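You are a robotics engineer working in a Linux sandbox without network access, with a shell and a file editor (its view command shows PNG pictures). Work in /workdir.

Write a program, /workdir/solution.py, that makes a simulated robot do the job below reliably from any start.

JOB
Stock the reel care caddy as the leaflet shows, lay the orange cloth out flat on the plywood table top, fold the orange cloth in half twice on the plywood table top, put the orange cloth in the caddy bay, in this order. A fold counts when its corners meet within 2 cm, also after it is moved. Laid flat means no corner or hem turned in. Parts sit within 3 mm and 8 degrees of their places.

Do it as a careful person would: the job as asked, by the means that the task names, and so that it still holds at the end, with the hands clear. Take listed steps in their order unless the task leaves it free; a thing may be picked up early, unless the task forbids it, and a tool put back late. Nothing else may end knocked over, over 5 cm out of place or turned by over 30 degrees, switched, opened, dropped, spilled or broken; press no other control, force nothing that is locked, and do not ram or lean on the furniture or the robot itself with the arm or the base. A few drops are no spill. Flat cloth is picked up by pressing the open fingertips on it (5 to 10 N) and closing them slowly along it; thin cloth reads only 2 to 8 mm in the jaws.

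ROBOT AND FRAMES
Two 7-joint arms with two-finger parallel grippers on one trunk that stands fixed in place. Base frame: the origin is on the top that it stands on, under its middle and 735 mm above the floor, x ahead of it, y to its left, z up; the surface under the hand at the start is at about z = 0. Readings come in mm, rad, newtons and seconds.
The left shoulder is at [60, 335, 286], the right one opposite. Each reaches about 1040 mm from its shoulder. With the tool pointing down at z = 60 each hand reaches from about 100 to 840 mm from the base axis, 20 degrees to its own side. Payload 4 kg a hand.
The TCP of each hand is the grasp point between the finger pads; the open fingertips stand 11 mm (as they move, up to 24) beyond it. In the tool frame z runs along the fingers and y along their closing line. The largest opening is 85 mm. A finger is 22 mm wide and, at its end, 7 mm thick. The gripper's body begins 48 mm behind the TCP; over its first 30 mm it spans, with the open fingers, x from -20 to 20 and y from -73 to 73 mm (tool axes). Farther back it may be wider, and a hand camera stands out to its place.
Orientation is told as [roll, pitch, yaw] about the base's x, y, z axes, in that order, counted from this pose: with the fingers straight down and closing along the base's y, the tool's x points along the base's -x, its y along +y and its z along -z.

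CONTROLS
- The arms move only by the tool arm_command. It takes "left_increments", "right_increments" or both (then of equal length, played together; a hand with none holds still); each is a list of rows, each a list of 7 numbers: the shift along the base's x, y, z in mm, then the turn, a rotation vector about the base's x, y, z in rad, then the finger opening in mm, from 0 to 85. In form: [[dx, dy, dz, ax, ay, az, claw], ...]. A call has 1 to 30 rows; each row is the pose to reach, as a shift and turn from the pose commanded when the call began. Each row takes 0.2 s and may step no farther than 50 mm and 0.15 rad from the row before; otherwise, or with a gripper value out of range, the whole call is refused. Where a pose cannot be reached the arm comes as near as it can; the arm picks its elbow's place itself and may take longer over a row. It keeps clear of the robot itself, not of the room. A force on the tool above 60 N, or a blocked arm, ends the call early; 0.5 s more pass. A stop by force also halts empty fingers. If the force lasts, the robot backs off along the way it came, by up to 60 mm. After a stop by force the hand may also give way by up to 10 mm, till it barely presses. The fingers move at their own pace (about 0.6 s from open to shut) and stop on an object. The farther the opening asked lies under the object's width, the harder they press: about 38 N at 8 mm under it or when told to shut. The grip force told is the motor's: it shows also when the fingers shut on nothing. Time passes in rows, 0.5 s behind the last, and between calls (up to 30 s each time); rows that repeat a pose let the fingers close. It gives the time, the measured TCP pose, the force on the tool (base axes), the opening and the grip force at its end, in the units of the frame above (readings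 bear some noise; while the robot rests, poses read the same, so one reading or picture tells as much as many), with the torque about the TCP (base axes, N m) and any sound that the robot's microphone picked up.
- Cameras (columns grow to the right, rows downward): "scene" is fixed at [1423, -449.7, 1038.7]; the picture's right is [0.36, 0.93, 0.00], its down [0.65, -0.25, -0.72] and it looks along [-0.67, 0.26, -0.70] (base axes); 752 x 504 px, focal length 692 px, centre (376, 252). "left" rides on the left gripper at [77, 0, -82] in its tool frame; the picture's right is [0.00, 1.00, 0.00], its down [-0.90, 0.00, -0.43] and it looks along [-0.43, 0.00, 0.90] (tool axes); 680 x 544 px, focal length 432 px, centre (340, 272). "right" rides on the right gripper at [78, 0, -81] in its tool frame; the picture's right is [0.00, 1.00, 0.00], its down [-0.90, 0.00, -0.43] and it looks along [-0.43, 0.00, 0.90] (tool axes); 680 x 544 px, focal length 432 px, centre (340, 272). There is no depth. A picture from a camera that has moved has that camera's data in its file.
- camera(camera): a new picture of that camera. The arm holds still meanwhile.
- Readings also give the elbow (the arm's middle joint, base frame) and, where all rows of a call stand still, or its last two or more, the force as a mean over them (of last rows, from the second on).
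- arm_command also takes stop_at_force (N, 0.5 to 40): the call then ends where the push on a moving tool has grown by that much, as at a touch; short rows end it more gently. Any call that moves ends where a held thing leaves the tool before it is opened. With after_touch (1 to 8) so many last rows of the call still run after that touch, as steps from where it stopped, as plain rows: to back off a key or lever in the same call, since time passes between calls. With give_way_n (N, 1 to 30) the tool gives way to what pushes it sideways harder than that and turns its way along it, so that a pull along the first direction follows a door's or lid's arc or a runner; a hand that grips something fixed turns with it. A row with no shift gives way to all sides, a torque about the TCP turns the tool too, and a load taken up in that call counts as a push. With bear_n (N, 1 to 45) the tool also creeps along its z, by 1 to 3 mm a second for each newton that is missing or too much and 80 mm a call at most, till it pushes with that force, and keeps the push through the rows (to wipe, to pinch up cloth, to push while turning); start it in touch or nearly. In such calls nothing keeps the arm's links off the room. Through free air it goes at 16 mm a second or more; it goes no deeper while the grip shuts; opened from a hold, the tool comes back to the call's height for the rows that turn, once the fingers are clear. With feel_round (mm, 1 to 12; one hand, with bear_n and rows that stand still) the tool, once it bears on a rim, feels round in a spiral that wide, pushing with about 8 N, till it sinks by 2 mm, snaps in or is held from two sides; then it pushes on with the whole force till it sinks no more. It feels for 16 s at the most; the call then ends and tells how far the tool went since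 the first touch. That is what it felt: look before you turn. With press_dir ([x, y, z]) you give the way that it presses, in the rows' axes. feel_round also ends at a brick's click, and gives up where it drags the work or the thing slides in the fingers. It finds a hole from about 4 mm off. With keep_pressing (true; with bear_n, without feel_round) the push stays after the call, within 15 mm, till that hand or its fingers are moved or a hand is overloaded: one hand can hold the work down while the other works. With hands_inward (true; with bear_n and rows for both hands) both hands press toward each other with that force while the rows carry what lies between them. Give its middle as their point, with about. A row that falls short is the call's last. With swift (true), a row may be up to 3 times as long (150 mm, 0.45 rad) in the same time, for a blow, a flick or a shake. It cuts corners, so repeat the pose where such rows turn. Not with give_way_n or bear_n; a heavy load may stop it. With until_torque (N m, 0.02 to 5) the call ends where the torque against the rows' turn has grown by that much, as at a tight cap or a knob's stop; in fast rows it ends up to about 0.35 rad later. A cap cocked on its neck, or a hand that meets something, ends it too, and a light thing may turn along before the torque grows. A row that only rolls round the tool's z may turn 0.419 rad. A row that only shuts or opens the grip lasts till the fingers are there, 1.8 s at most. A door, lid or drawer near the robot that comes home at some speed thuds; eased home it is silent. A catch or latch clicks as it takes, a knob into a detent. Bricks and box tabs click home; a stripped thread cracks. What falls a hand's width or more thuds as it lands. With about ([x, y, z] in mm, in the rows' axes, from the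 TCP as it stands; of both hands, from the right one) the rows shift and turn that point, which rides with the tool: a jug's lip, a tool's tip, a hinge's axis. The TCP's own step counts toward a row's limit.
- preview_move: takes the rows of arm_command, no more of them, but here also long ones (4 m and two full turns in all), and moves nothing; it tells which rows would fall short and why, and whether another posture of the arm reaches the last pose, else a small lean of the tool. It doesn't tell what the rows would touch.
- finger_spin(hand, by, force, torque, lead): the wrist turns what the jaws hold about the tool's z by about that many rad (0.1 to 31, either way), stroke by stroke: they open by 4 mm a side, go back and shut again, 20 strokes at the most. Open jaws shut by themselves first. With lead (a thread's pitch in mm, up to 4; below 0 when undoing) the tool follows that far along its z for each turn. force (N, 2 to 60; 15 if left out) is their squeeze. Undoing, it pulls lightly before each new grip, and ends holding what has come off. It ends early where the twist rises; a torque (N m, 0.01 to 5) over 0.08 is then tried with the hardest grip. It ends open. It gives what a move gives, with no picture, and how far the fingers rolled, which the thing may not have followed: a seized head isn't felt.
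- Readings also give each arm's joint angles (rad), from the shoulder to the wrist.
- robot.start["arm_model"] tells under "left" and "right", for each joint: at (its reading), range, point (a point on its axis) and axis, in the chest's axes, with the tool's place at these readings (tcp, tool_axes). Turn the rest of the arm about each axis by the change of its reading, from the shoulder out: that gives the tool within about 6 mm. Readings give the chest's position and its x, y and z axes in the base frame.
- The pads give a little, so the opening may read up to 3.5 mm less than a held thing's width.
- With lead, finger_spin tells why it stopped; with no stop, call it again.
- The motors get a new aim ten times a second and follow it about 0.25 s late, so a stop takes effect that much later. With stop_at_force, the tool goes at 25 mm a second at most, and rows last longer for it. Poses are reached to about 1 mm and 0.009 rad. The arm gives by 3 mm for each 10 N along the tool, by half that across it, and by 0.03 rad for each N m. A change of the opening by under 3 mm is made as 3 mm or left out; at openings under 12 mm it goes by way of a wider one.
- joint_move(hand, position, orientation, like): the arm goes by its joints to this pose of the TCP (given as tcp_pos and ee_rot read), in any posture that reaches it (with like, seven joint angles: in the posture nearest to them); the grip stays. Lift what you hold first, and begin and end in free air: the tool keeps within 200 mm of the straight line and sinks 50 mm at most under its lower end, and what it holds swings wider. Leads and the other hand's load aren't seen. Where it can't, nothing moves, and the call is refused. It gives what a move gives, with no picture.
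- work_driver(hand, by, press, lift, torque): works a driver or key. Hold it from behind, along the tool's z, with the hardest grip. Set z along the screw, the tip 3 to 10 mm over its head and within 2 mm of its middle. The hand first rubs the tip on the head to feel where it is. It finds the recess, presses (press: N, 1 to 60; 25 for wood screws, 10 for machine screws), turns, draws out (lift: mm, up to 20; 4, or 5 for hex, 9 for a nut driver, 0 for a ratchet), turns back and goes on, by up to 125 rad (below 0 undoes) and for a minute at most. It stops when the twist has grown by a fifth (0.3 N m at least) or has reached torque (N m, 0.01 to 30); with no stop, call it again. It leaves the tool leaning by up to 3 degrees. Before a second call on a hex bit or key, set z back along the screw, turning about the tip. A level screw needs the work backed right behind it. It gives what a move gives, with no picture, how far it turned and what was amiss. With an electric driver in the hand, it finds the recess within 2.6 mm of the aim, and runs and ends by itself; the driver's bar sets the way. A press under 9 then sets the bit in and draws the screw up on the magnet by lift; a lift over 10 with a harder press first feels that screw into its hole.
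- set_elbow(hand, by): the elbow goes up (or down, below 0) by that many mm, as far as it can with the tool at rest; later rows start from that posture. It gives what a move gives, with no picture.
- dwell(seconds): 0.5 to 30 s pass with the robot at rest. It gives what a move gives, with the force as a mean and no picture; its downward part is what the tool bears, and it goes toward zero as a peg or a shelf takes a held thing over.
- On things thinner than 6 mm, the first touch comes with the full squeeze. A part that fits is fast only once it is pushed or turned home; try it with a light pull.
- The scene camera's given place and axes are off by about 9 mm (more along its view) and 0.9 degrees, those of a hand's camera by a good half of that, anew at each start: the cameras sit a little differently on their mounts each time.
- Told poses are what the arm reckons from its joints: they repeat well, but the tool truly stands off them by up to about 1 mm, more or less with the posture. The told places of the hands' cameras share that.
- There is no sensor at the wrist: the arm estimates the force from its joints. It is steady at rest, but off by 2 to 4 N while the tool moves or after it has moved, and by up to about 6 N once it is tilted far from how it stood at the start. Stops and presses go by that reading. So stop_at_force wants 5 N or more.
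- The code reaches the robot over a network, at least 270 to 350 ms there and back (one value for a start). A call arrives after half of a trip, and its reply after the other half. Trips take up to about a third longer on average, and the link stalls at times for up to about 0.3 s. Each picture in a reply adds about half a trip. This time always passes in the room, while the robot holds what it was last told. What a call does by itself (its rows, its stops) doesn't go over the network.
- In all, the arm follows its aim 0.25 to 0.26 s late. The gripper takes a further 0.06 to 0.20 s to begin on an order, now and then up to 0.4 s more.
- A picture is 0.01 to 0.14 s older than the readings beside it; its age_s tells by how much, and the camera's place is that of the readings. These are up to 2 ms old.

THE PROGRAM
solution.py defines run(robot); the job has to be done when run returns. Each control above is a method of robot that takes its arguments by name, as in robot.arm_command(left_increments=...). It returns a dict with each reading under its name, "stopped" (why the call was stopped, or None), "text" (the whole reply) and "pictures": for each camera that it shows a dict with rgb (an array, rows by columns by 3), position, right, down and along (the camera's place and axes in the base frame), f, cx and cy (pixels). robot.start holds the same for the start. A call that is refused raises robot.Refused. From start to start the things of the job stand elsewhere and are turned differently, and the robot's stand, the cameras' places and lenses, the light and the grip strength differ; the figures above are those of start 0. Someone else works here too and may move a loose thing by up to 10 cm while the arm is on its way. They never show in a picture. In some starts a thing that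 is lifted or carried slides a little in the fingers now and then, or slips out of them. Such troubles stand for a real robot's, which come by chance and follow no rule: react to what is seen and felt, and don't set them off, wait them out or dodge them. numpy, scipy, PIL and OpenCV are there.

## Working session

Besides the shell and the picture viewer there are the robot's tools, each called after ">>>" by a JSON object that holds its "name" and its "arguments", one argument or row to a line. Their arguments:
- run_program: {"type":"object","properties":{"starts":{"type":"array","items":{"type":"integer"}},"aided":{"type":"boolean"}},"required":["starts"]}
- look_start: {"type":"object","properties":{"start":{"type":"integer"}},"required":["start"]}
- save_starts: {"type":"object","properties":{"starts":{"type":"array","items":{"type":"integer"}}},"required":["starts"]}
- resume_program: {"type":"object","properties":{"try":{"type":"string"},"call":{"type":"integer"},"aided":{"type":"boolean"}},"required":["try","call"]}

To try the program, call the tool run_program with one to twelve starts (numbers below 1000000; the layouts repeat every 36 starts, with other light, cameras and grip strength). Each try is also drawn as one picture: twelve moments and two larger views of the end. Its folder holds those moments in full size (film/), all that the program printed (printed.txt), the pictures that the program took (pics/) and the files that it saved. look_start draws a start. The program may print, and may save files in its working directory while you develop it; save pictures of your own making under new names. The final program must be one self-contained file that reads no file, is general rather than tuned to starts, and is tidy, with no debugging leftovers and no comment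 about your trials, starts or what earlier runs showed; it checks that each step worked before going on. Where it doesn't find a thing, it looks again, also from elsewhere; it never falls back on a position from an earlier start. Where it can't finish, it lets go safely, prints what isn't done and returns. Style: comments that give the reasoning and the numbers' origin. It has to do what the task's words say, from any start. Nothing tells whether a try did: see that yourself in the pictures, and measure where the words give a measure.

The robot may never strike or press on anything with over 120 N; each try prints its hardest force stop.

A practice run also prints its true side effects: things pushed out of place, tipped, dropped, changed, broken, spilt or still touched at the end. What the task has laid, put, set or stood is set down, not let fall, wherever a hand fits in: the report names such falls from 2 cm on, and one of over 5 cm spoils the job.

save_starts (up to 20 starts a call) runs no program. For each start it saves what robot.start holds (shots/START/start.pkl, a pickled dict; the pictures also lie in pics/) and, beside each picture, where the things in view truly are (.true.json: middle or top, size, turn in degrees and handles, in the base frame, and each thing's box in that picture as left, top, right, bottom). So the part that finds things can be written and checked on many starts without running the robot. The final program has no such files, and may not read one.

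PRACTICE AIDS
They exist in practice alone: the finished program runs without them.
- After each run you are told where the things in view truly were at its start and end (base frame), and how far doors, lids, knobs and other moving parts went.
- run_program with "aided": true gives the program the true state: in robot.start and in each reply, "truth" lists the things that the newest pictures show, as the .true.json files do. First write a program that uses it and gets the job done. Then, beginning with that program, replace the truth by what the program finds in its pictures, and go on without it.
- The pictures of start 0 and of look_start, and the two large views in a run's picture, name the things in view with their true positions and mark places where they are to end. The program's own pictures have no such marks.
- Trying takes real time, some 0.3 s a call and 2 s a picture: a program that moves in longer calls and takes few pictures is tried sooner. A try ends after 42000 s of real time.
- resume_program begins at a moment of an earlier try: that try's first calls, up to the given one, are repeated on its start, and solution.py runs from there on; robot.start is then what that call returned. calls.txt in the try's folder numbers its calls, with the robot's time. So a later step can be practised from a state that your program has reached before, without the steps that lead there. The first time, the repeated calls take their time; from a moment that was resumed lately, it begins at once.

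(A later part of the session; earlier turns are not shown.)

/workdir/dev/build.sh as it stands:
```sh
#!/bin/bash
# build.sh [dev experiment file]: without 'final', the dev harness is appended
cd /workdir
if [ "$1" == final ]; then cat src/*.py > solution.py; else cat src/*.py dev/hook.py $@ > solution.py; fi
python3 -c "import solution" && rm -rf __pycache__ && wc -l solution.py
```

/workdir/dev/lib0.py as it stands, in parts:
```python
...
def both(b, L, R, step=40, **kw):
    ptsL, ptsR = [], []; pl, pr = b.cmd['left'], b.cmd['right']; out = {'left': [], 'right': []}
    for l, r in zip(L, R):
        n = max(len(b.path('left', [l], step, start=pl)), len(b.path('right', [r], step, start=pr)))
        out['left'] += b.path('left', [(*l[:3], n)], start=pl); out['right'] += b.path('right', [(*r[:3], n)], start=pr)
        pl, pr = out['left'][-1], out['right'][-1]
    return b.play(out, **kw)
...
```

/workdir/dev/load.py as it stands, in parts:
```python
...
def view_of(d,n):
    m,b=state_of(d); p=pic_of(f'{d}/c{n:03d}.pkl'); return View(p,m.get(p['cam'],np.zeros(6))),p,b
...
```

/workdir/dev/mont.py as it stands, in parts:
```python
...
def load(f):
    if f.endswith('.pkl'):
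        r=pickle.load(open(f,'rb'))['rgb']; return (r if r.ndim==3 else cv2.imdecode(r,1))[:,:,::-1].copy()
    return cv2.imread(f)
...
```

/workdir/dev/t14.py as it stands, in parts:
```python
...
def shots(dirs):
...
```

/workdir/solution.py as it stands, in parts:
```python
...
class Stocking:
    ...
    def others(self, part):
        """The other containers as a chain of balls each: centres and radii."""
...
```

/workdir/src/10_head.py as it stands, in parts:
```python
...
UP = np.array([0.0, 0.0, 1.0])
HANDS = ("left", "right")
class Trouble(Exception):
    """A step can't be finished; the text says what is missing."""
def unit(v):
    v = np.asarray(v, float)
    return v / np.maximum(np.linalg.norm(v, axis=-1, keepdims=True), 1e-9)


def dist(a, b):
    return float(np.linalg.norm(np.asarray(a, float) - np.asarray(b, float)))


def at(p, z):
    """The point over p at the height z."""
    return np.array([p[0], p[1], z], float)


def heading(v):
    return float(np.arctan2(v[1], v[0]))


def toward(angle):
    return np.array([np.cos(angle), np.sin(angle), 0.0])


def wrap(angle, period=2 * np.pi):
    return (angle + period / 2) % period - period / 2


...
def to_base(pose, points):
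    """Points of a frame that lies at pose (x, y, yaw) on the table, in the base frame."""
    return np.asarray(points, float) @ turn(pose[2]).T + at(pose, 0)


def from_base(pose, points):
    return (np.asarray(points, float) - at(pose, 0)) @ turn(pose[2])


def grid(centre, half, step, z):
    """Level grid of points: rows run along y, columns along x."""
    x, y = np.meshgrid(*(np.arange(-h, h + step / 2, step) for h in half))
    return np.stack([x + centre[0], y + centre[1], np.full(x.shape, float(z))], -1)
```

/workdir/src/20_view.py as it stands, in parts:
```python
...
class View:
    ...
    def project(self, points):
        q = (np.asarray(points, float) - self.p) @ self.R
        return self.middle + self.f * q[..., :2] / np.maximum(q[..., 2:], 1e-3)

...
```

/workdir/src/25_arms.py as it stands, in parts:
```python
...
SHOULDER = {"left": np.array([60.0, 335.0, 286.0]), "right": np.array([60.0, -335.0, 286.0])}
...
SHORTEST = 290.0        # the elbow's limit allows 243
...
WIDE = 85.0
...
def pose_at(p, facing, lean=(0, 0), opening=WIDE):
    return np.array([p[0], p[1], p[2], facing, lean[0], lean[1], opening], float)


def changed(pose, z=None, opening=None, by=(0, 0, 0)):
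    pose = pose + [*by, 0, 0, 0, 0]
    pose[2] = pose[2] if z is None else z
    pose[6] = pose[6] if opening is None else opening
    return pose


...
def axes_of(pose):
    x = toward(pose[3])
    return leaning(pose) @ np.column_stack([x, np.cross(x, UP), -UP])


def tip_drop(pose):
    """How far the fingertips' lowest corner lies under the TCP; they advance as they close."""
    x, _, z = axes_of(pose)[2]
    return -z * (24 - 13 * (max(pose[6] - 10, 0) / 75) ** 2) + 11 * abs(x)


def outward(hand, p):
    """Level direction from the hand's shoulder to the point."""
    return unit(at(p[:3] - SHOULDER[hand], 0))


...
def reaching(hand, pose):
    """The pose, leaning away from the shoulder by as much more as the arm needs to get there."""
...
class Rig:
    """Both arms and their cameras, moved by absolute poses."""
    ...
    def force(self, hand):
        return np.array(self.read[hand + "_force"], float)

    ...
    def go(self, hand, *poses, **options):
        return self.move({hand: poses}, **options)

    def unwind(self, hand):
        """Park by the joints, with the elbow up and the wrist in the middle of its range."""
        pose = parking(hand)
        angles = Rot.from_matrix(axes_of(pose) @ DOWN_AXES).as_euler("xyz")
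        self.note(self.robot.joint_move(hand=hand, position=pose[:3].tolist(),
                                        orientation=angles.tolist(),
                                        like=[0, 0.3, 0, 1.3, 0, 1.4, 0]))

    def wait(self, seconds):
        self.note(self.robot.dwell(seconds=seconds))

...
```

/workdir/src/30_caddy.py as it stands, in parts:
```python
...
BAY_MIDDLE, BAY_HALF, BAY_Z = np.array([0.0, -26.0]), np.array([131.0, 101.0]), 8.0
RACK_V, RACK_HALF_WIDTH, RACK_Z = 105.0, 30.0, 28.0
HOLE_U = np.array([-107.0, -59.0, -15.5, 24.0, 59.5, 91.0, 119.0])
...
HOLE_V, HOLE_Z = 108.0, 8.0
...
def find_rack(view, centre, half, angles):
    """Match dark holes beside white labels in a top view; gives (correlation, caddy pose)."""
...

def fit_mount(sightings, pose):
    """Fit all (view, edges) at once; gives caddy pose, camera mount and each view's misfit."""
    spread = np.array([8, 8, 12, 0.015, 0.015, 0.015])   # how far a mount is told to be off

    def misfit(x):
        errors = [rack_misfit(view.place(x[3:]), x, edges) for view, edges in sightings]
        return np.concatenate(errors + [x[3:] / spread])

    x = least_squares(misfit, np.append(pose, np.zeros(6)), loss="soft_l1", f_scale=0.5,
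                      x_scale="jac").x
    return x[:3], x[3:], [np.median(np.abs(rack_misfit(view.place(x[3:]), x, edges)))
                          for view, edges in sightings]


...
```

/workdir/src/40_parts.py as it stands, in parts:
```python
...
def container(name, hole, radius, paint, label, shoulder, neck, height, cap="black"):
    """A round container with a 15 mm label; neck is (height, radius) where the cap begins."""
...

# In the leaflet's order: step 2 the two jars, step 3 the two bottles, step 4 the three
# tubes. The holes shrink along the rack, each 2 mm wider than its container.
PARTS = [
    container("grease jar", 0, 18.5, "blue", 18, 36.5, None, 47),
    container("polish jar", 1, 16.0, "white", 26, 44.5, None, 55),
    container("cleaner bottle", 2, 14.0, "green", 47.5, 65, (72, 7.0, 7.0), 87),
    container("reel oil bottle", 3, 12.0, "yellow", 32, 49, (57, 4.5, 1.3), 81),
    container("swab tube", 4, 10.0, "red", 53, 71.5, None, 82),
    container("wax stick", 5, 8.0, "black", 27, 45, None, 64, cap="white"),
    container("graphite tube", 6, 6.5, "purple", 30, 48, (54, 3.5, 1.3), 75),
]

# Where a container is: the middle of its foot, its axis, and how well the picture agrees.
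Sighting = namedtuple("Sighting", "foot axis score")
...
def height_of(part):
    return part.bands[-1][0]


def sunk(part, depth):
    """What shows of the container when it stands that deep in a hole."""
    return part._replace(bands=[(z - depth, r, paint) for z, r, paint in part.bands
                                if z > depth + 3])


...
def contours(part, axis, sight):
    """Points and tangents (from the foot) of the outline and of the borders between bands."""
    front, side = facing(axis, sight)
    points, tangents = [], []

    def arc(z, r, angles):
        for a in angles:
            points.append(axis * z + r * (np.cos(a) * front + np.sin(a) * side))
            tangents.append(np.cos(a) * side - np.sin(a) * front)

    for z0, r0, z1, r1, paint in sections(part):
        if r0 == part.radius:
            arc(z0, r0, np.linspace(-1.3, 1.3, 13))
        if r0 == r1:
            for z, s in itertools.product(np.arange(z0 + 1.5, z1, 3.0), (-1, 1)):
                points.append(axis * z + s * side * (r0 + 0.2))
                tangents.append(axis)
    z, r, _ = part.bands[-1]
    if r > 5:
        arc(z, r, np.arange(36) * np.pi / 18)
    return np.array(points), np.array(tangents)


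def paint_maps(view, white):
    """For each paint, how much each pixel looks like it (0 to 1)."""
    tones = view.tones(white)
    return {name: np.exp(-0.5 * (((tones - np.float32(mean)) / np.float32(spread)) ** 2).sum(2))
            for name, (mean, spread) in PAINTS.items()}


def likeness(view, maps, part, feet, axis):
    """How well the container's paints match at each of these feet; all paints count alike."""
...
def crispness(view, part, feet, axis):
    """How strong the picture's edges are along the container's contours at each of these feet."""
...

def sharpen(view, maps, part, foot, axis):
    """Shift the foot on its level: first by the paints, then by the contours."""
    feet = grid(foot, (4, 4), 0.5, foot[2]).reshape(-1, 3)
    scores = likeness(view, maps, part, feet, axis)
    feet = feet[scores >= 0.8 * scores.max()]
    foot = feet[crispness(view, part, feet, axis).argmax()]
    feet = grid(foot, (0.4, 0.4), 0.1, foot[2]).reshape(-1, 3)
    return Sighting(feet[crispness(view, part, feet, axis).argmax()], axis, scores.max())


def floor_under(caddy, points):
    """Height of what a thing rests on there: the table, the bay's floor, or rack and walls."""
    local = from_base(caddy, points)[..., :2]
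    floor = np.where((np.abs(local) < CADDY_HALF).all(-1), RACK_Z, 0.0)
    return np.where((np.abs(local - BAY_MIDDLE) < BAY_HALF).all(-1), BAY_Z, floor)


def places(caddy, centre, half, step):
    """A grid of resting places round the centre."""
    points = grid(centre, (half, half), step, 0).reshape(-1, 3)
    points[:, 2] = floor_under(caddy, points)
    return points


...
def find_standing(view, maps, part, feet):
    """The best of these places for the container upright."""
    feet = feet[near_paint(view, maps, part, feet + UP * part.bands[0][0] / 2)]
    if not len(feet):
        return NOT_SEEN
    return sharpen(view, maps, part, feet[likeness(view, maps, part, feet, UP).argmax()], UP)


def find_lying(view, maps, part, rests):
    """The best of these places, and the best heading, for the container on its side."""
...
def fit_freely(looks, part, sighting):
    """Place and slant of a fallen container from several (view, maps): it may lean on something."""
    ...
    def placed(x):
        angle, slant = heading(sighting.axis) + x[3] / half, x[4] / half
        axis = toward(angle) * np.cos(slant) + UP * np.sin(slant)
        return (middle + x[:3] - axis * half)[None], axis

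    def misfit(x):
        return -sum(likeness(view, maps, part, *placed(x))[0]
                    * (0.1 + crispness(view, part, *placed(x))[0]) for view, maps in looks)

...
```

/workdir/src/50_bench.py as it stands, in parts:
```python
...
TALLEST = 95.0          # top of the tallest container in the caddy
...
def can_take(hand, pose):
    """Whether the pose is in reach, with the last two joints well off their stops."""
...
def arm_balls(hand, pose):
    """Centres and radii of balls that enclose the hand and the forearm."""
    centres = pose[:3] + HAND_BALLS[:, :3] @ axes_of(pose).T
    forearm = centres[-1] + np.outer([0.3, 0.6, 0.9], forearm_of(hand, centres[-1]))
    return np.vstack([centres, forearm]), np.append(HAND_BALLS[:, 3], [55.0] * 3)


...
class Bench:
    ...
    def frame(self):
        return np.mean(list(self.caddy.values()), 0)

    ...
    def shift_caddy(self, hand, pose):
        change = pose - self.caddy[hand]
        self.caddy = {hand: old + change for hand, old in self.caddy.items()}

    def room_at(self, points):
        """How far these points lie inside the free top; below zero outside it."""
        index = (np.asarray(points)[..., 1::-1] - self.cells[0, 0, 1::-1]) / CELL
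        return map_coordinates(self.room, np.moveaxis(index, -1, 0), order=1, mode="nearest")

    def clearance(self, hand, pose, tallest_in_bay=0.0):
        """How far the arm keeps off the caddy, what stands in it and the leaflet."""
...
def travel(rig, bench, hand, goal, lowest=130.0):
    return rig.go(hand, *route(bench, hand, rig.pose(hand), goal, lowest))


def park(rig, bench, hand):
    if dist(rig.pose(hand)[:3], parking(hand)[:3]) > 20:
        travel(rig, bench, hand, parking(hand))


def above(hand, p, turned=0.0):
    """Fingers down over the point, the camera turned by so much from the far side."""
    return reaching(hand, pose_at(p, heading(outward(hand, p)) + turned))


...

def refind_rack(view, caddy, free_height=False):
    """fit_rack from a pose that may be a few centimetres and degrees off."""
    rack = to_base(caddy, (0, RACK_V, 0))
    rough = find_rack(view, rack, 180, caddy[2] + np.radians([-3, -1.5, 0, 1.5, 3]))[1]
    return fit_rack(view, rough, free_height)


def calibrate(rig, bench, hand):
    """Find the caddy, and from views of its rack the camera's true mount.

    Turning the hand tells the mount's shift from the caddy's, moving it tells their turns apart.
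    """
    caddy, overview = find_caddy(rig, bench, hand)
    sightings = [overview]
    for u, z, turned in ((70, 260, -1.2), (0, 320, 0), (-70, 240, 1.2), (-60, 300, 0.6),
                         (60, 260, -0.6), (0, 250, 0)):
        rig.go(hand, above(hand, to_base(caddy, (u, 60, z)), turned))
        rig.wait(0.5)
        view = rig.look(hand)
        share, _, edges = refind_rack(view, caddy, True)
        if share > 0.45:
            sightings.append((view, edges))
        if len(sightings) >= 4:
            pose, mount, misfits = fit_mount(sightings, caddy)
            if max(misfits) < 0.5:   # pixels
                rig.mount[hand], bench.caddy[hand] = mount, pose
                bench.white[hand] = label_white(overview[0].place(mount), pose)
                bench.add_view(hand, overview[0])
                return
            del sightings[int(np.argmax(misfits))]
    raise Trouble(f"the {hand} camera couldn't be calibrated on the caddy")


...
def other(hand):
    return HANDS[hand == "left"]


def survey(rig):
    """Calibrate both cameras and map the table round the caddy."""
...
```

```bash
cd /workdir; python3 - <<'E'
s=open('src/40_parts.py').read()
a=s.index("# In the leaflet's order"); b=s.index('# Where a container is')
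s=s[:a]+'''# In the leaflet's order: step 2 the two jars, step 3 the two bottles, step 4 the three
# tubes. The holes shrink along the rack, each about 1 mm wider than its container.
PARTS = [
    container("grease jar", 0, 18.9, "blue", 18.5, 36.5, None, 47),
    container("polish jar", 1, 16.4, "white", 26.5, 45, None, 55),
    container("cleaner bottle", 2, 14.5, "green", 48, 65.5, (72, 7.5, 7.5), 86),
    container("reel oil bottle", 3, 12.5, "yellow", 33, 50, (57, 4.5, 1.3), 81),
    container("swab tube", 4, 10.5, "red", 53.5, 71.5, None, 81.5),
    container("wax stick", 5, 8.4, "black", 27, 45, None, 64, cap="white"),
    container("graphite tube", 6, 7.0, "purple", 31, 49, (54, 3.5, 1.3), 75),
]

'''+s[b:]
s=s.replace("s * side * (r0 + 0.2)","s * side * r0")
a=s.index("def sharpen"); b=s.index('def floor_under')
s=s[:a]+'''def agreement(view, maps, part, feet, axis):
    """The paints keep a fit from a wrong edge; the contours make it sharp."""
    return likeness(view, maps, part, feet, axis) * (0.05 + crispness(view, part, feet, axis))


def sharpen(view, maps, part, foot, axis):
    """Shift the foot on its level by up to 4 mm, to where the picture agrees best."""
    for half, step in ((4, 0.5), (0.4, 0.1)):
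        feet = grid(foot, (half, half), step, foot[2]).reshape(-1, 3)
        foot = feet[agreement(view, maps, part, feet, axis).argmax()]
    return Sighting(foot, axis, likeness(view, maps, part, foot[None], axis)[0])


def blank_out(view, maps, part, sighting):
    """Cover a container that is accounted for, so that its cap and label pass for no other's."""
    foot, axis, _ = sighting
    rim = np.array([np.cos(a) * x + np.sin(a) * y for x, y in [facing(axis, view.p - foot)]
                    for a in np.arange(12) * np.pi / 6])
    points = np.concatenate([foot + axis * z + rim * r
                             for z, r, *_ in [(0, part.radius)] + part.bands])
    if ((points - view.p) @ view.R[:, 2]).min() > 20:
        hull = cv2.convexHull(view.project(points).round().astype(np.int32))
        for image in maps.values():
            cv2.fillConvexPoly(image, hull, 0.05)


def find_in_grip(view, maps, part, pose, held):
    """The held container in the tool frame: it may have slid or swung between the flat pads."""
    R, base = axes_of(pose), held

    def best(around, shift, swing):
        found = []
        for angle in np.linspace(-swing, swing, 11):
            swung = Rot.from_rotvec([0, angle, 0]).as_matrix()
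            steps = grid((0, 0), (shift, shift), shift / 6, 0).reshape(-1, 3)[:, [0, 2, 1]]
            feet, axis = around.foot @ swung.T + steps, swung @ around.axis
            scores = agreement(view, maps, part, pose[:3] + feet @ R.T, R @ axis)
            found.append(Sighting(feet[scores.argmax()], axis, scores.max()))
        return max(found, key=lambda sighting: sighting.score)

    for shift, swing in ((18, 0.6), (6, 0.15), (2, 0.04), (0.6, 0.01)):
        held = best(held, shift, swing)
    # One picture tells depth poorly: a change is believed only where it fits clearly better.
    unmoved = best(base, 0.6, 0.01)
    return held if held.score > 1.2 * unmoved.score else unmoved._replace(foot=base.foot)


'''+s[b:]
s=s.replace('''        return -sum(likeness(view, maps, part, *placed(x))[0]
                    * (0.1 + crispness(view, part, *placed(x))[0]) for view, maps in looks)''','''        return -sum(agreement(view, maps, part, *placed(x))[0] for view, maps in looks)''')
open('src/40_parts.py','w').write(s)
s=open('src/50_bench.py').read()
s=s.replace('''        return map_coordinates(self.room, np.moveaxis(index, -1, 0), order=1, mode="nearest")''','''        room = map_coordinates(self.room, index.reshape(-1, 2).T, order=1, mode="nearest")
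        return room.reshape(index.shape[:-1])''')
open('src/50_bench.py','w').write(s)
E
cat > src/60_stock.py <<'E'
# ---------------------------------------------------------------------------- stocking

SURE = 0.33             # likeness: a container in plain view gives over 0.4, other things under 0.3
GRIP_HEIGHT = 48.0      # TCP over the foot: the fingertips clear the rack, the palm the caps
HOVER = 80.0            # over the grip: the fingertips pass over all caps

Grip = namedtuple("Grip", "merit room pose")


def hole_of(part, caddy, z=HOLE_Z):
    return to_base(caddy, (HOLE_U[part.hole], HOLE_V, z))


def in_its_hole(view, maps, part, caddy):
    """Whether the picture shows the container upright and fully down in its own hole."""
    rim = hole_of(part, caddy, RACK_Z)
    down = sharpen(view, maps, sunk(part, RACK_Z - HOLE_Z), rim, UP)
    on_top = sharpen(view, maps, part, rim, UP)
    return down.score > max(0.28, on_top.score) and dist(down.foot, rim) < 3.5


def finger_balls(pose):
    """The two fingers and their links as centres and radii."""
    balls = np.array([[0, side * (pose[6] / 2 + out), z, r] for side in (-1, 1) for out, z, r in
                      ((4, 14, 8), (5, 0, 10), (8, -15, 12), (20, -35, 17))])
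    return pose[:3] + balls[:, :3] @ axes_of(pose).T, balls[:, 3]


def in_tool(pose, sighting):
    """The sighting in the tool frame, once the pads have centred the container between them."""
    R = axes_of(pose)
    return Sighting((sighting.foot - pose[:3]) @ R * [1, 0, 1],
                    unit(sighting.axis @ R * [1, 0, 1]), sighting.score)


def upright(held, foot, facing, opening):
    """The pose that has the held container upright with its foot there."""
    pose = pose_at(foot, facing, toward(facing) * np.arctan2(held.axis[0], -held.axis[2]), opening)
    return changed(pose, by=-axes_of(pose) @ held.foot)


class Stocking:
    """Stands the containers in their holes, one after the other."""

    def __init__(self, rig, bench):
        self.rig, self.bench = rig, bench
        self.seen = {}        # by hole: the last sighting of each container that is still out
        self.seated = set()
        self.refuted = []     # (hole, foot) of sightings that a close look didn't bear out

    def hand_for(self, *points):
        """The arm on the bay's side works clear of the leaflet; it is taken if it reaches."""
        def strain(hand):
            spans = [dist(p[:2], SHOULDER[hand][:2]) for p in points]
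            behind = from_base(self.bench.frame(), SHOULDER[hand])[1] > 0
            return max(0, max(spans) - 690, SHORTEST - min(spans)) + behind

        return min(HANDS, key=strain)

    def look(self, hand):
        view = self.rig.look(hand)
        return view, paint_maps(view, self.bench.white[hand])

    def missing(self):
        return [part for part in PARTS if part.hole not in self.seated | set(self.seen)]

    def known(self):
        return {hole: Sighting(hole_of(PARTS[hole], self.bench.frame()), UP, 1.0)
                for hole in self.seated} | self.seen

    def gap(self, part, centres, radii):
        """How far these balls keep off the other containers, each taken as a chain of balls."""
        balls = [[0, 0, -1000, 0]]
        for hole, (foot, axis, _) in self.known().items():
            r, height = PARTS[hole].radius, height_of(PARTS[hole])
            if hole != part.hole:
                balls += [[*(foot + axis * s), r] for s in np.linspace(r / 2, height - r / 2, 9)]
        balls = np.array(balls)
        return (np.linalg.norm(centres[:, None] - balls[:, :3], axis=2)
                - balls[:, 3] - radii[:, None]).min()

    def spot_all(self, hand, centre):
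        """Note where one new picture shows the containers that are missing."""
        view, maps = self.look(hand)
        self.bench.follow_caddy(hand, view)
        caddy = self.bench.caddy[hand]
        rests = places(caddy, centre, 200, 3.0)
        rests = rests[np.where(rests[:, 2] > 0, True, self.bench.room_at(rests) > 10)]
        for hole, sighting in self.known().items():
            blank_out(view, maps, PARTS[hole], sighting)
        # The black and the white one come last: the others' caps and labels look like them.
        for part in sorted(self.missing(), key=lambda p: p.bands[0][2] in ("black", "white")):
            here = rests
            for foot in (foot for hole, foot in self.refuted if hole == part.hole):
                here = here[np.linalg.norm(here - foot, axis=1) > 25]
            sighting = find_standing(view, maps, part, here)
            if sighting.score < 0.45:
                if in_its_hole(view, maps, part, caddy):
                    self.seated.add(part.hole)
                    continue
                sighting = max(sighting, find_lying(view, maps, part, here), key=lambda s: s.score)
            if sighting.score > SURE:
                self.seen[part.hole] = sighting
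                blank_out(view, maps, part, sighting)

    def search(self):
        """Look at the bay from several sides, then round the caddy, till all containers show."""
        self.seen = {}
        for u, v in ((0, -26), (0, 90), (0, -230), (240, 0), (-240, 0)):
            spot = to_base(self.bench.frame(), (u, v, 0))
            hand = self.hand_for(spot)
            park(self.rig, self.bench, other(hand))
            for turned in (-1.1, 1.1, 0, -1.9, 1.9):
                # From 70 mm beyond the spot the camera looks back at it and sees things' sides.
                beyond = 70 * toward(heading(outward(hand, spot)) + turned)
                pose = above(hand, at(spot + beyond, 290), turned)
                if can_take(hand, pose) and self.bench.clearance(hand, pose) > 20:
                    travel(self.rig, self.bench, hand, pose)
                    self.spot_all(hand, spot)
                if not self.missing():
                    return
        self.refuted = []

    def top_grips(self, hand, part, foot):
        """Grips from above; closing across the rack's line is best, as so it goes in the hole."""
        along = self.bench.caddy[hand][2]
        for angle in np.radians(np.arange(-90, 91, 15)):
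            pose = reaching(hand, pose_at(foot + UP * GRIP_HEIGHT, along + angle,
                                          opening=2 * part.radius + 23))
            if can_take(hand, pose):
                room = min(self.gap(part, *finger_balls(pose)),
                           self.bench.clearance(hand, pose) + 10, 6)
                yield Grip(room - abs(angle), room, pose)

    def side_grips(self, hand, part, sighting):
        """Grips across a fallen container, with the fingers leaning toward its foot."""
        caddy, (foot, axis, _) = self.bench.caddy[hand], sighting
        along, body = unit(at(axis, 0)), [z for z, r, _ in part.bands if r == part.radius][-1]
        across = np.cross(UP, along)
        for lean, back, s, aside in itertools.product(
                np.radians([45, 35, 25, 15]), (0, np.pi), (min(body - 10, 42), 26), (0, -7, 7)):
            point = foot + axis * s
            pose = pose_at(point + across * aside, heading(along) + back, -along * lean,
                           2 * part.radius + 21)
            pose[:3] -= 10 * axes_of(pose)[:, 2]
            # The shut fingertips stay 2 mm off whatever lies under them.
            tips = [point + across * (aside + side * (part.radius + out))
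                    for side in (-1, 1) for out in (12, 18)]
            lowest = floor_under(caddy, np.array(tips)).max() + 2
            raised = max(0, lowest + tip_drop(changed(pose, opening=2 * part.radius)) - pose[2])
            pose[2] += raised
            if can_take(hand, pose) and lowest < point[2] + part.radius / 3:
                balls = [np.concatenate(pair) for pair in
                         zip(finger_balls(pose), (b[1:] for b in arm_balls(hand, pose)))]
                room = min(self.gap(part, *balls), self.bench.clearance(hand, pose) + 22, 8)
                yield Grip(room + 4 * lean - 0.2 * raised - 0.1 * abs(aside) + 0.05 * s, room, pose)

    def best_grip(self, hand, part, sighting):
        grips = (self.top_grips(hand, part, sighting.foot) if sighting.axis[2] == 1
                 else self.side_grips(hand, part, sighting))
        return max(grips, key=lambda grip: grip.merit, default=Grip(-np.inf, -np.inf, None))

    def close_on(self, hand, part):
        rig, width = self.rig, 2 * part.radius
        # 5 mm under its width presses with about 20 N: enough, and no harm to a thin tube.
        rig.go(hand, *(changed(rig.pose(hand), opening=width + d) for d in (5, -5)))
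        return self.holds(hand, part)

    def holds(self, hand, part):
        return (self.rig.read[hand + "_grip_force"] > 8
                and abs(self.rig.width(hand) - 2 * part.radius) < 4)

    def let_go(self, hand, part):
        rig = self.rig
        here = changed(rig.pose(hand), opening=max(rig.opening[hand], 2 * part.radius + 13))
        rig.go(hand, here)
        back = here[:3] - axes_of(here)[:, 2] * HOVER   # out along the fingers
        rig.go(hand, reaching(hand, pose_at(back, here[3], here[4:6], here[6])))

    def look_at_grip(self, hand, part, held):
        view, maps = self.look(hand)
        return view, find_in_grip(view, maps, part, self.rig.pose(hand), held)

    def stand_at(self, hand, part, held, foot, facing):
        """Carry what is held over the caps to that place, set it down upright and let go."""
        rig, opening = self.rig, self.rig.opening[hand]
        high = upright(held, at(foot, TALLEST + 25), facing, opening)
        rig.go(hand, changed(rig.pose(hand), z=max(high[2], 190)), high, step=25)
        if self.holds(hand, part):
            held = self.look_at_grip(hand, part, held)[1]
            rig.go(hand, upright(held, foot + 20 * UP, facing, opening), step=25)
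            rig.feel_down(hand, upright(held, foot - 6 * UP, facing, opening), 6)
        self.let_go(hand, part)

    def take(self, hand, part):
        """Grip the standing container; gives its sighting in the tool frame, or None."""
        rig, foot = self.rig, self.seen[part.hole].foot
        grip = self.best_grip(hand, part, self.seen[part.hole]).pose
        # Someone may move it at any time: look from above, and again from between the fingers.
        # From 20 mm aside the camera sees enough of even the squat jar's side.
        hover = changed(grip, opening=WIDE, by=UP * HOVER + 20 * toward(grip[3]))
        travel(rig, self.bench, hand, reaching(hand, hover))
        sighting = find_standing(*self.look(hand), part, places(self.bench.caddy[hand], foot, 21, 2))
        if sighting.score < SURE:
            self.refuted.append((part.hole, foot))
            return None
        self.seen[part.hole], grip = sighting, changed(grip, by=sighting.foot - foot)
        rig.go(hand, reaching(hand, changed(grip, by=UP * HOVER)))
        if rig.feel_down(hand, grip, 8):
            sighting = sharpen(*self.look(hand), part, sighting.foot, UP)
            # The palm hides the cap now, so the likeness is lower.
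            if sighting.score > 0.2 and self.close_on(hand, part):
                return in_tool(rig.pose(hand), sighting)
        self.let_go(hand, part)
        return None

    def low_way(self, part, start):
        """A way for the foot, just over the rack, between the others to its hole; or None."""
        caddy = self.bench.frame()
        across = toward(caddy[2] + np.pi / 2) * (part.radius + 4)
        outline = np.array([UP * 10, UP * 30, UP * 45 + across, UP * 45 - across])
        radii = np.array([part.radius, part.radius, 13, 13])

        def room(way):
            points = np.concatenate([np.linspace(a, b, 16) for a, b in zip(way, way[1:])])
            return self.gap(part, (points[:, None] + outline).reshape(-1, 3), np.tile(radii, 48))

        # Over to a lane that runs along the rack, down that lane, and square to the hole.
        end = HOLE_U[part.hole]
        ways = [np.vstack([start, to_base(caddy, [[u, v, z], [end, v, z], [end, HOLE_V, z]])])
                for u, v, z in grid((0, 20), (130, 70), 10, start[2]).reshape(-1, 3)]
        best = max(ways, key=lambda way: min(room(way), 8) - 0.01 * sum(map(dist, way, way[1:])))
        return best if room(best) > 3 else None

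    def carry(self, hand, part, held):
        """Bring the container over its hole, the foot 14 mm over the rim."""
        rig, caddy, grip = self.rig, self.bench.caddy[hand], self.rig.pose(hand)
        start, end, way = self.seen[part.hole].foot, hole_of(part, caddy, RACK_Z + 14), None
        # Carried low it has little way to fall; otherwise it goes over all the caps.
        if abs(wrap(caddy[2] - grip[3])) < 0.1 and not self.missing() and start[2] == BAY_Z:
            way = self.low_way(part, at(start, end[2]))
        if way is not None:
            rig.go(hand, *(upright(held, p, caddy[2], grip[6]) for p in way), stop_at_force=10)
        if way is None or dist(rig.pose(hand)[:3], upright(held, end, caddy[2], 0)[:3]) > 5:
            high = upright(held, at(end, max(TALLEST, start[2]) + 22), caddy[2], grip[6])
            if self.holds(hand, part):
                rig.go(hand, changed(rig.pose(hand), z=high[2]), high,
                       upright(held, end + 10 * UP, caddy[2], grip[6]), step=25)

    def insert(self, hand, part, held):
        """Lower the container into its hole and let go; gives None then, else how it is held."""
        rig, opening = self.rig, self.rig.opening[hand]
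        for attempt in range(3):
            if not self.holds(hand, part):
                break
            # It may have slid on the way, and the caddy stands loose: look at both.
            view, held = self.look_at_grip(hand, part, held)
            if not self.bench.check_caddy(hand, view):
                break
            caddy = self.bench.caddy[hand]
            over, down = (upright(held, hole_of(part, caddy, z), caddy[2], opening)
                          for z in (RACK_Z + 5, HOLE_Z - 8))
            rig.go(hand, changed(over, z=max(over[2], rig.pose(hand)[2])))
            rig.go(hand, over, down, stop_at_force=6)
            if attempt and rig.pose(hand)[2] > down[2] + 14 and self.holds(hand, part):
                rig.go(hand, rig.pose(hand), bear_n=8, feel_round=3)
                rig.go(hand, changed(rig.pose(hand), z=down[2]), stop_at_force=6)
            if rig.pose(hand)[2] < down[2] + 14:   # on the rim it would be 28 mm short
                self.let_go(hand, part)
                return None
            rig.go(hand, changed(rig.pose(hand), z=over[2] + 8))
        return held

    def seat(self, hand, part):
        rig, bench, held = self.rig, self.bench, self.take(hand, part)
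        if held is None:
            return
        self.refuted, facing = [], rig.pose(hand)[3]
        self.carry(hand, part, held)
        held = self.insert(hand, part, held)
        if held is None:
            rig.go(hand, changed(rig.pose(hand), opening=WIDE, by=15 * toward(bench.caddy[hand][2])))
            view, maps = self.look(hand)
            if bench.check_caddy(hand, view) and in_its_hole(view, maps, part, bench.caddy[hand]):
                self.seated.add(part.hole)
        elif self.holds(hand, part):
            self.stand_at(hand, part, held, self.seen[part.hole].foot, facing)   # to start afresh
        else:
            self.let_go(hand, part)

    def stand_up(self, hand, part):
        """Pick up a fallen container, turn it upright and stand it on the free table top."""
        rig, bench, sighting, looks = self.rig, self.bench, self.seen[part.hole], []
        middle = sighting.foot + sighting.axis * height_of(part) / 2
        for turned in (-1.2, 1.2):
            beyond = 10 * toward(heading(outward(hand, middle)) + turned)
            travel(rig, bench, hand, above(hand, at(middle + beyond, 150), turned))
            looks.append(self.look(hand))
        sighting = fit_freely(looks, part, sighting)
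        grip = self.best_grip(hand, part, sighting).pose
        if sighting.score < 0.28 or grip is None:
            self.refuted.append((part.hole, self.seen[part.hole].foot))
            return
        travel(rig, bench, hand, reaching(hand, changed(grip, z=TALLEST + 50)))
        if not rig.feel_down(hand, grip, 7):
            rig.go(hand, changed(rig.pose(hand), by=3 * UP))
        if not self.close_on(hand, part):
            self.let_go(hand, part)
            return
        self.refuted, grip, options = [], rig.pose(hand), []
        held = in_tool(grip, sighting)
        for foot, facing in itertools.product(places(bench.frame(), bench.frame(), 280, 40),
                                              np.radians(np.arange(0, 360, 30))):
            if (bench.room_at(foot) > 60 and 350 < dist(foot[:2], SHOULDER[hand][:2]) < 660
                    and abs(from_base(bench.frame(), foot)[0]) < 220):   # short of the cloth
                pose = upright(held, foot, facing, grip[6])
                if all(can_take(hand, changed(pose, by=UP * up)) for up in (0, 140)):
                    room = min(bench.clearance(hand, pose, TALLEST),
                               self.gap(part, *arm_balls(hand, pose)), 30)
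                    options.append((room - 0.02 * dist(foot, middle)
                                    - 3 * abs(wrap(facing - grip[3])), foot, facing))
        if options:
            self.stand_at(hand, part, held, *max(options, key=lambda option: option[0])[1:])
        else:
            self.let_go(hand, part)

    def stock(self):
        """Go on till all containers stand in their holes."""
        for _ in range(4 * len(PARTS)):
            if self.missing():
                self.search()
            jobs = [(self.hand_for(sighting.foot, hole_of(PARTS[hole], self.bench.frame())),
                     PARTS[hole], sighting) for hole, sighting in sorted(self.seen.items())]
            # In the leaflet's order, except that one which is hemmed in waits for the others.
            rooms = [min(self.best_grip(*job).room, 0) for job in jobs]
            if not jobs or max(rooms) < -15:
                break
            hand, part, sighting = jobs[np.argmax(rooms)]
            park(self.rig, self.bench, other(hand))
            (self.seat if sighting.axis[2] == 1 else self.stand_up)(hand, part)
            del self.seen[part.hole]
        left = [part.name for part in PARTS if part.hole not in self.seated]
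        if left:
            raise Trouble("not in the caddy's holes: " + ", ".join(left))


E
python3 - <<'E'
s=open('/workdir/src/25_arms.py').read()
s=s.replace('''    def unwind(self''','''    def feel_down(self, hand, pose, force):
        """Go to the pose till something is touched; True if it was reached."""
        # The force is reckoned from the joints and jumps at times: a real touch stops it twice.
        return not (self.go(hand, pose, stop_at_force=force)
                    and (self.force(hand)[2] > 5 or self.go(hand, pose, stop_at_force=force)))

    def unwind(self''')
open('/workdir/src/25_arms.py','w').write(s)
s=open('/workdir/src/50_bench.py').read()
s=s.replace('''    def room_at(self''','''    def check_caddy(self, hand, view):
        """Correct the caddy's pose by a few mm from a close view; False if it isn't there."""
        share, pose, _ = fit_rack(view, self.caddy[hand])
        if share > 0.1:
            self.shift_caddy(hand, pose)
        return share > 0.1

    def follow_caddy(self, hand, view):
        """Find the caddy anew in a view from above: it stands loose, and someone may move it."""
        for half, spread in ((180, 0.05), (300, 0.6)):
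            share, pose, _ = refind_rack(view, self.caddy[hand], half, spread)
            if share > 0.4:
                self.shift_caddy(hand, pose)
                return True
        return False

    def room_at(self''')
a=s.index('def refind_rack'); b=s.index('def calibrate')
s=s[:a]+s[b:]
s=s.replace("refind_rack(view, caddy, True)","refind_rack(view, caddy, 180, 0.05, True)")
open('/workdir/src/50_bench.py','w').write(s)
s=open('/workdir/src/30_caddy.py').read()
s=s.replace('''def fit_mount(''','''def refind_rack(view, pose, half, spread, free_height=False):
    """fit_rack from a pose that may be off by half - 140 mm, and by spread in its angle."""
    angles = pose[2] + np.linspace(-spread, spread, 5 + 2 * int(spread / 0.05))
    return fit_rack(view, find_rack(view, to_base(pose, (0, RACK_V, 0)), half, angles)[1],
                    free_height)


def fit_mount(''')
open('/workdir/src/30_caddy.py','w').write(s)
E
cat > src/90_run.py <<'E'
def run(robot):
    rig = Rig(robot)
    bench = survey(rig)
    Stocking(rig, bench).stock()
    for hand in HANDS:
        park(rig, bench, hand)
E
cat >> dev/hook.py <<'E'
def _show(x):
    if isinstance(x, Sighting): return 'S(%s %s %.2f)' % (np.round(x.foot, 1), np.round(x.axis, 2), x.score)
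    if isinstance(x, Part): return x.name
    if isinstance(x, (float, np.floating)): return '%.2f' % x
    if isinstance(x, (tuple, list)): return '(' + ', '.join(map(_show, x[:6])) + ')'
    if isinstance(x, np.ndarray): return str(np.round(x, 2)) if x.size < 13 else 'arr'
    if isinstance(x, (str, int, bool, np.bool_, type(None))): return str(x)
    return '.'
def trace(owner, name, args=True):
    f = owner[name] if isinstance(owner, dict) else getattr(owner, name)
    def g(*a, **k):
        t = time.process_time(); r = f(*a, **k)
        print('%s(%s) -> %s [%.1fs]' % (name, ', '.join(x for x in map(_show, a) if x not in ('.', 'arr')) if args else '', _show(r), time.process_time() - t)); return r
    owner.__setitem__(name, g) if isinstance(owner, dict) else setattr(owner, name, g)
for _n in ('find_in_grip', 'fit_freely', 'find_standing', 'find_lying', 'in_its_hole'): trace(globals(), _n)
for _n in ('take', 'insert', 'stand_at'): trace(Stocking, _n)
_fr = fit_rack
def fit_rack(view, pose, free_height=False):
    r = _fr(view, pose, free_height); print('fit_rack %.2f' % r[0], np.round((r[1] - pose) * [1, 1, 100], 2)); return r
E
cat > dev/x1.py <<'E'
def dev_run(robot):
    """stock, but first topple a container on purpose to practise the recovery"""
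    start = int(os.getcwd().split('start')[-1]); rng = np.random.default_rng(start)
    rig = Rig(robot); bench = survey(rig); st = Stocking(rig, bench)
    victim = PARTS[start % 7]; carry = st.carry; done = []
    def sabotage(hand, part, held):
        if part is victim and not done:
            done.append(1); p = rig.pose(hand); a = rng.uniform(0, 2 * np.pi); q = changed(p, z=170)
            if start % 3:
                q2 = pose_at(to_base(bench.frame(), (rng.uniform(-70, 70), rng.uniform(-60, 0), 150)), p[3], toward(a) * 0.6, p[6])
                rig.go(hand, q, reaching(hand, q2)); rig.go(hand, changed(rig.pose(hand), opening=85)); rig.wait(2)
                rig.look(hand); print('DROPPED', robot.truth.get(part.name)); return
            rig.go(hand, changed(p, by=6 * toward(p[3]) + 2 * UP), changed(p, by=UP * 14 * 1.0))
            q = rig.pose(hand); q[4:6] += 0.25 * toward(p[3])[:2]; rig.go(hand, q)
            rig.go(hand, changed(q, by=-20 * UP), stop_at_force=16); print('SWUNG')
        carry(hand, part, held)
    st.carry = sabotage
    st.stock()
    for hand in HANDS: park(rig, bench, hand)
E
dev/build.sh dev/x1.py; cat > dev/t16.py <<'E'
exec(open('/workdir/dev/t14.py').read().split('R=collections')[0])
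# use near pictures as stand-ins for held pictures: start from a wrong assumed hold
rng=np.random.default_rng(1)
for d,n,part,kind in shots(['runs/009_start6','runs/009_start33']):
    if kind!='near': continue
    v,p,b=view_of(d,n); maps=paint_maps(v,b.white[p['cam']]); T={t['name']:t for t in p['truth']}
    s=sharpen(v,maps,part,at(T[part.name]['centre'],8),UP)
    pose=pose_at(s.foot+UP*48,b.frame()[2]); true=in_tool(pose,s)
    out=[]
    for k in range(3):
        a=rng.uniform(-.4,.4)*(k>0); Rr=Rot.from_rotvec([0,a,0]).as_matrix(); wrong=Sighting(Rr@true.foot+(k>0)*rng.uniform(-1,1,3)*[3,0,10],Rr@true.axis,1)
        t=time.time(); h=find_in_grip(v,maps,part,pose,wrong); out.append(f'{(h.foot-true.foot)[[0,2]].round(1)} {np.degrees(h.axis[0]):.1f} {h.score:.2f}')
    print(part.name,round(s.score,2),' | '.join(out),round(time.time()-t,1))
E
python3 dev/t16.py
```

```text
1337 solution.py
grease jar 0.58 [0. 0.] -0.1 0.32 | [-0.3  0.8] -0.1 0.32 | [-0.4  1. ] -0.1 0.32 0.2
polish jar 0.65 [0. 0.] 0.3 0.33 | [-0.7  0.7] 0.3 0.33 | [-0.8  0.8] 0.3 0.33 0.2
cleaner bottle 0.5 [0. 0.] 0.5 0.24 | [ 0.  -0.8] 0.7 0.24 | [ 0.  -1.1] 0.9 0.24 0.3
reel oil bottle 0.69 [0. 0.] 0.0 0.34 | [ 1.1 -2.4] 0.4 0.35 | [ 1.1 -2.3] 0.3 0.35 0.2
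swab tube 0.6 [0. 0.] 0.0 0.35 | [-0.9  1.7] -0.4 0.35 | [-1.2  2.1] -0.6 0.35 0.2
wax stick 0.64 [0. 0.] 0.2 0.39 | [-1.3  2.3] -0.5 0.40 | [-1.2  2.2] -0.5 0.40 0.2
graphite tube 0.64 [0. 0.] -0.2 0.37 | [0.2 0.2] -0.4 0.37 | [0.2 0. ] -0.2 0.37 0.2
grease jar 0.55 [0. 0.] 0.2 0.29 | [-0.7  1.3] 0.1 0.29 | [-0.7  1.1] 0.2 0.29 0.2
polish jar 0.68 [0. 0.] 0.6 0.36 | [-1.   0.7] 0.6 0.36 | [-0.9  0.6] 0.6 0.36 0.2
cleaner bottle 0.38 [0. 0.] 0.6 0.16 | [ 0.4 -2. ] 1.2 0.16 | [-5.2 -1.1] 6.2 0.14 0.3
reel oil bottle 0.54 [0. 0.] 0.0 0.31 | [ 1.2 -2.6] 0.8 0.32 | [ 1.2 -2.7] 0.9 0.32 0.2
swab tube 0.5 [0. 0.] 0.6 0.25 | [ 1.7 17.9] -19.1 0.28 | [-1.7  1.3] 0.2 0.26 0.3
wax stick 0.66 [0. 0.] 0.5 0.40 | [-1.9  2.9] -0.5 0.41 | [-1.4  2. ] -0.0 0.41 0.2
```

```bash
cd /workdir; python3 - <<'E'
s=open('src/40_parts.py').read()
a=s.index("def find_in_grip"); b=s.index('def floor_under')
s=s[:a]+'''def find_in_grip(view, maps, part, pose, held):
    """The held container in the tool frame: it may have slid or swung between the flat pads."""
    R = axes_of(pose)

    def best(shift, angle, reach, swing):
        shifts = shift + grid((0, 0), (reach, reach), reach / 6, 0).reshape(-1, 3)[:, [0, 2, 1]]
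        likely = np.exp(-(shifts[:, 0] / 7) ** 2)   # its weight pulls it down, not aside
        found = []
        for tried in angle + np.linspace(-swing, swing, 13):
            swung = Rot.from_rotvec([0, tried, 0]).as_matrix()
            feet, axis = swung @ held.foot + shifts, swung @ held.axis
            scores = agreement(view, maps, part, pose[:3] + feet @ R.T, R @ axis) * likely
            k = scores.argmax()
            found.append((Sighting(feet[k], axis, scores[k]), shifts[k], tried))
        return max(found, key=lambda entry: entry[0].score)

    state = np.zeros(3), 0.0
    for reach, swing in ((15, 0.6), (5, 0.15), (1.5, 0.04), (0.5, 0.01)):
        moved, *state = best(*state, reach, swing)
    # One picture tells depth poorly: a change is believed only where it fits clearly better.
    return moved if moved.score > 1.2 * best(np.zeros(3), 0.0, 0.6, 0.01)[0].score else held


'''+s[b:]
open('src/40_parts.py','w').write(s)
s=open('dev/t16.py').read().replace("rng.uniform(-1,1,3)*[3,0,10]","rng.uniform(-1,1,3)*[1.5,0,10]")
open('dev/t16.py','w').write(s)
E
python3 dev/t16.py; dev/build.sh dev/x1.py
```

```text
grease jar 0.58 [0. 0.] 0.0 1.00 | [-0.4  1. ] -0.1 0.32 | [0.5 0.7] -2.3 1.00 0.2
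polish jar 0.65 [0. 0.] 0.0 1.00 | [-1.   1.1] 0.2 0.33 | [-1.1  1.5] -0.0 0.31 0.2
cleaner bottle 0.5 [0. 0.] 0.0 1.00 | [-0.2 -0.6] 0.7 0.23 | [-0.  -0.7] 0.6 0.24 0.3
reel oil bottle 0.69 [0. 0.] 0.0 1.00 | [ 1.1 -2.6] 0.6 0.35 | [-0.5  1.5] -0.6 0.34 0.2
swab tube 0.6 [0. 0.] 0.0 1.00 | [-0.9  1.7] -0.4 0.35 | [-0.  -0.3] 0.2 0.34 0.3
wax stick 0.64 [0. 0.] 0.0 1.00 | [-1.3  2.2] -0.4 0.40 | [ 0.4 -1.5] 0.8 0.38 0.2
graphite tube 0.64 [0. 0.] 0.0 1.00 | [ 0.4 -0.3] -0.2 0.37 | [0.3 0.1] -0.4 0.37 0.2
grease jar 0.55 [0. 0.] 0.0 1.00 | [-0.8  1.6] -0.1 0.29 | [-0.8  1.6] -0.0 0.29 0.2
polish jar 0.68 [0. 0.] 0.0 1.00 | [-1.   0.7] 0.6 0.36 | [-0.6 -0.2] 1.0 0.35 0.2
cleaner bottle 0.38 [0. 0.] 0.0 1.00 | [-0.5 -0.5] 0.9 0.16 | [-5.  -1.1] 5.7 1.00 0.4
reel oil bottle 0.54 [0. 0.] 0.0 1.00 | [ 0.3 -0.3] -0.1 0.31 | [ 0.3 -0.5] -0.0 0.31 0.2
swab tube 0.5 [0. 0.] 0.0 1.00 | [-1.   0.3] 0.7 0.24 | [-1.8  2. ] -0.4 0.26 0.3
wax stick 0.66 [0. 0.] 0.0 1.00 | [-1.4  1.9] 0.1 0.41 | [ 0.3 -1.4] 1.2 0.40 0.2
1339 solution.py
```

```bash
cd /workdir; ls runs/006_start2 runs/005_start0; cat dev/e3.py | head -70; python3 - <<'E'
import pickle,glob,cv2,numpy as np
ims=[]
for d in ['runs/006_start2','runs/006_start7','runs/006_start13','runs/006_start17','runs/006_start22','runs/006_start30']:
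    p=pickle.load(open(d+'/a3.pkl','rb')); im=p['rgb']
    if im.ndim<3: im=cv2.imdecode(im,1)
    ims.append(im[...,::-1])
cv2.imwrite('tmp/v.jpg',np.vstack([np.hstack(ims[:3]),np.hstack(ims[3:])]))
E
```

```text
runs/005_start0:
a0.pkl
a1.pkl
a2.pkl
a3.pkl
calls.txt
film
film.png
l2.pkl
l3.pkl
pics
printed.txt
s0.pkl
s2.pkl
s3.pkl
solution.py

runs/006_start2:
a3.pkl
calls.txt
film
film.png
l2.pkl
log.txt
pics
pleft.pkl
pright.pkl
printed.txt
r2.pkl
s1.pkl
s2.pkl
s3.pkl
solution.py
def pinch(b, h, xy, Q, w=36, force=7):
    g = np.array([xy[0], xy[1], 0.0]) - 24 * Q[:, 2] * [1, 1, 0]; g[2] = tip_drop(Q, w)
    b.go(h, (g + [0, 0, 90], Q, w), (g + [0, 0, 20], Q, w), (g + [0, 0, 4], Q, w, 2)); b.say('above', h)
    b.go(h, (None, None, w, 5), *[(None, None, x, 1) for x in (w * .75, w * .5, w * .25, 0, 0, 0)], bear_n=force, press_dir=[0, 0, -1]); b.say('closed', h)
def overhead(b, name, c=(760, -130)):
    p, Q = look_pose(np.array([c[0] - 60, c[1] - 10, 500.]), [c[0] - 60, c[1], 0], (1, 0, 0)); b.go('right', (p, Q, 85))
    b.shot('right', name); o, c = own(b); log(name, o.tolist(), c['lies_open'], c['top_z'], np.linalg.norm(o - np.roll(o, 1, 0), axis=1))
    return o
def run(robot):
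    b = Bot(robot)
    o, c = own(b); log(c)
    b.go('left', (b.pos('left') + [0, 0, 150], None, None))
    b.jm('left', [600, 150, 400], tool(160, 30, -20), like=[0.3, 0.5, 0, 1.3, 0, 1.0, 0]); b.say('jm', 'left')
    b.jm('right', [600, -200, 300], tool(200, 20, 20)); b.say('jm')
    for h, k in (('left', 3), ('right', 0)):
        inw = np.array(c['centre']) - o[k]; inw[2] = 0; inw /= np.linalg.norm(inw)
        g = o[k] + 22 * inw; g[2] = 22
        Q = reach_pose(h, g, min_tilt=35, L=712, yaw_off=0)
        pinch(b, h, g, Q); b.shot(h, 'p' + h)
    yl, yr = 10, -260
    def pair(x, z, t, wid=0):
        a, c = np.array([x, yl - wid, z]), np.array([x, yr + wid, z])
        return (a, fpose('left', a, -20, t), None), (c, fpose('right', c, 10, t), None)
    l0, r0 = (b.cmd['left'][0] + [0, 0, 100], None, None), (b.cmd['right'][0] + [0, 0, 100], None, None)
    seq = [(l0, r0), pair(800, 300, 50, 20), pair(830, 380, 55)]
    both(b, *zip(*seq), step=30); b.say('up', 'left'); b.say('up'); b.shot('scene', 's1'); log(b.cloth())
    seq = [pair(930, 320, 55), pair(880, 260, 50), pair(760, 130, 30), pair(660, 50, 15), pair(630, 28, 15)]
    both(b, *zip(*seq), step=22); b.say('down', 'left'); b.say('down'); b.shot('scene', 's2'); log(b.cloth())
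    b.shot('left', 'l2'); b.shot('right', 'r2')
    up = lambda h, dz, w: (b.cmd[h][0] + [0, 0, dz], None, w)
    both(b, [up('left', -2, 40), up('left', 0, 40), up('left', 100, 40), ([500, 120, 350], None, 85)], [up('right', -2, 40), up('right', 0, 40), up('right', 100, 40), up('right', 200, 85)])
    o = overhead(b, 'a3'); b.shot('scene', 's3')
    b.say('end')
```

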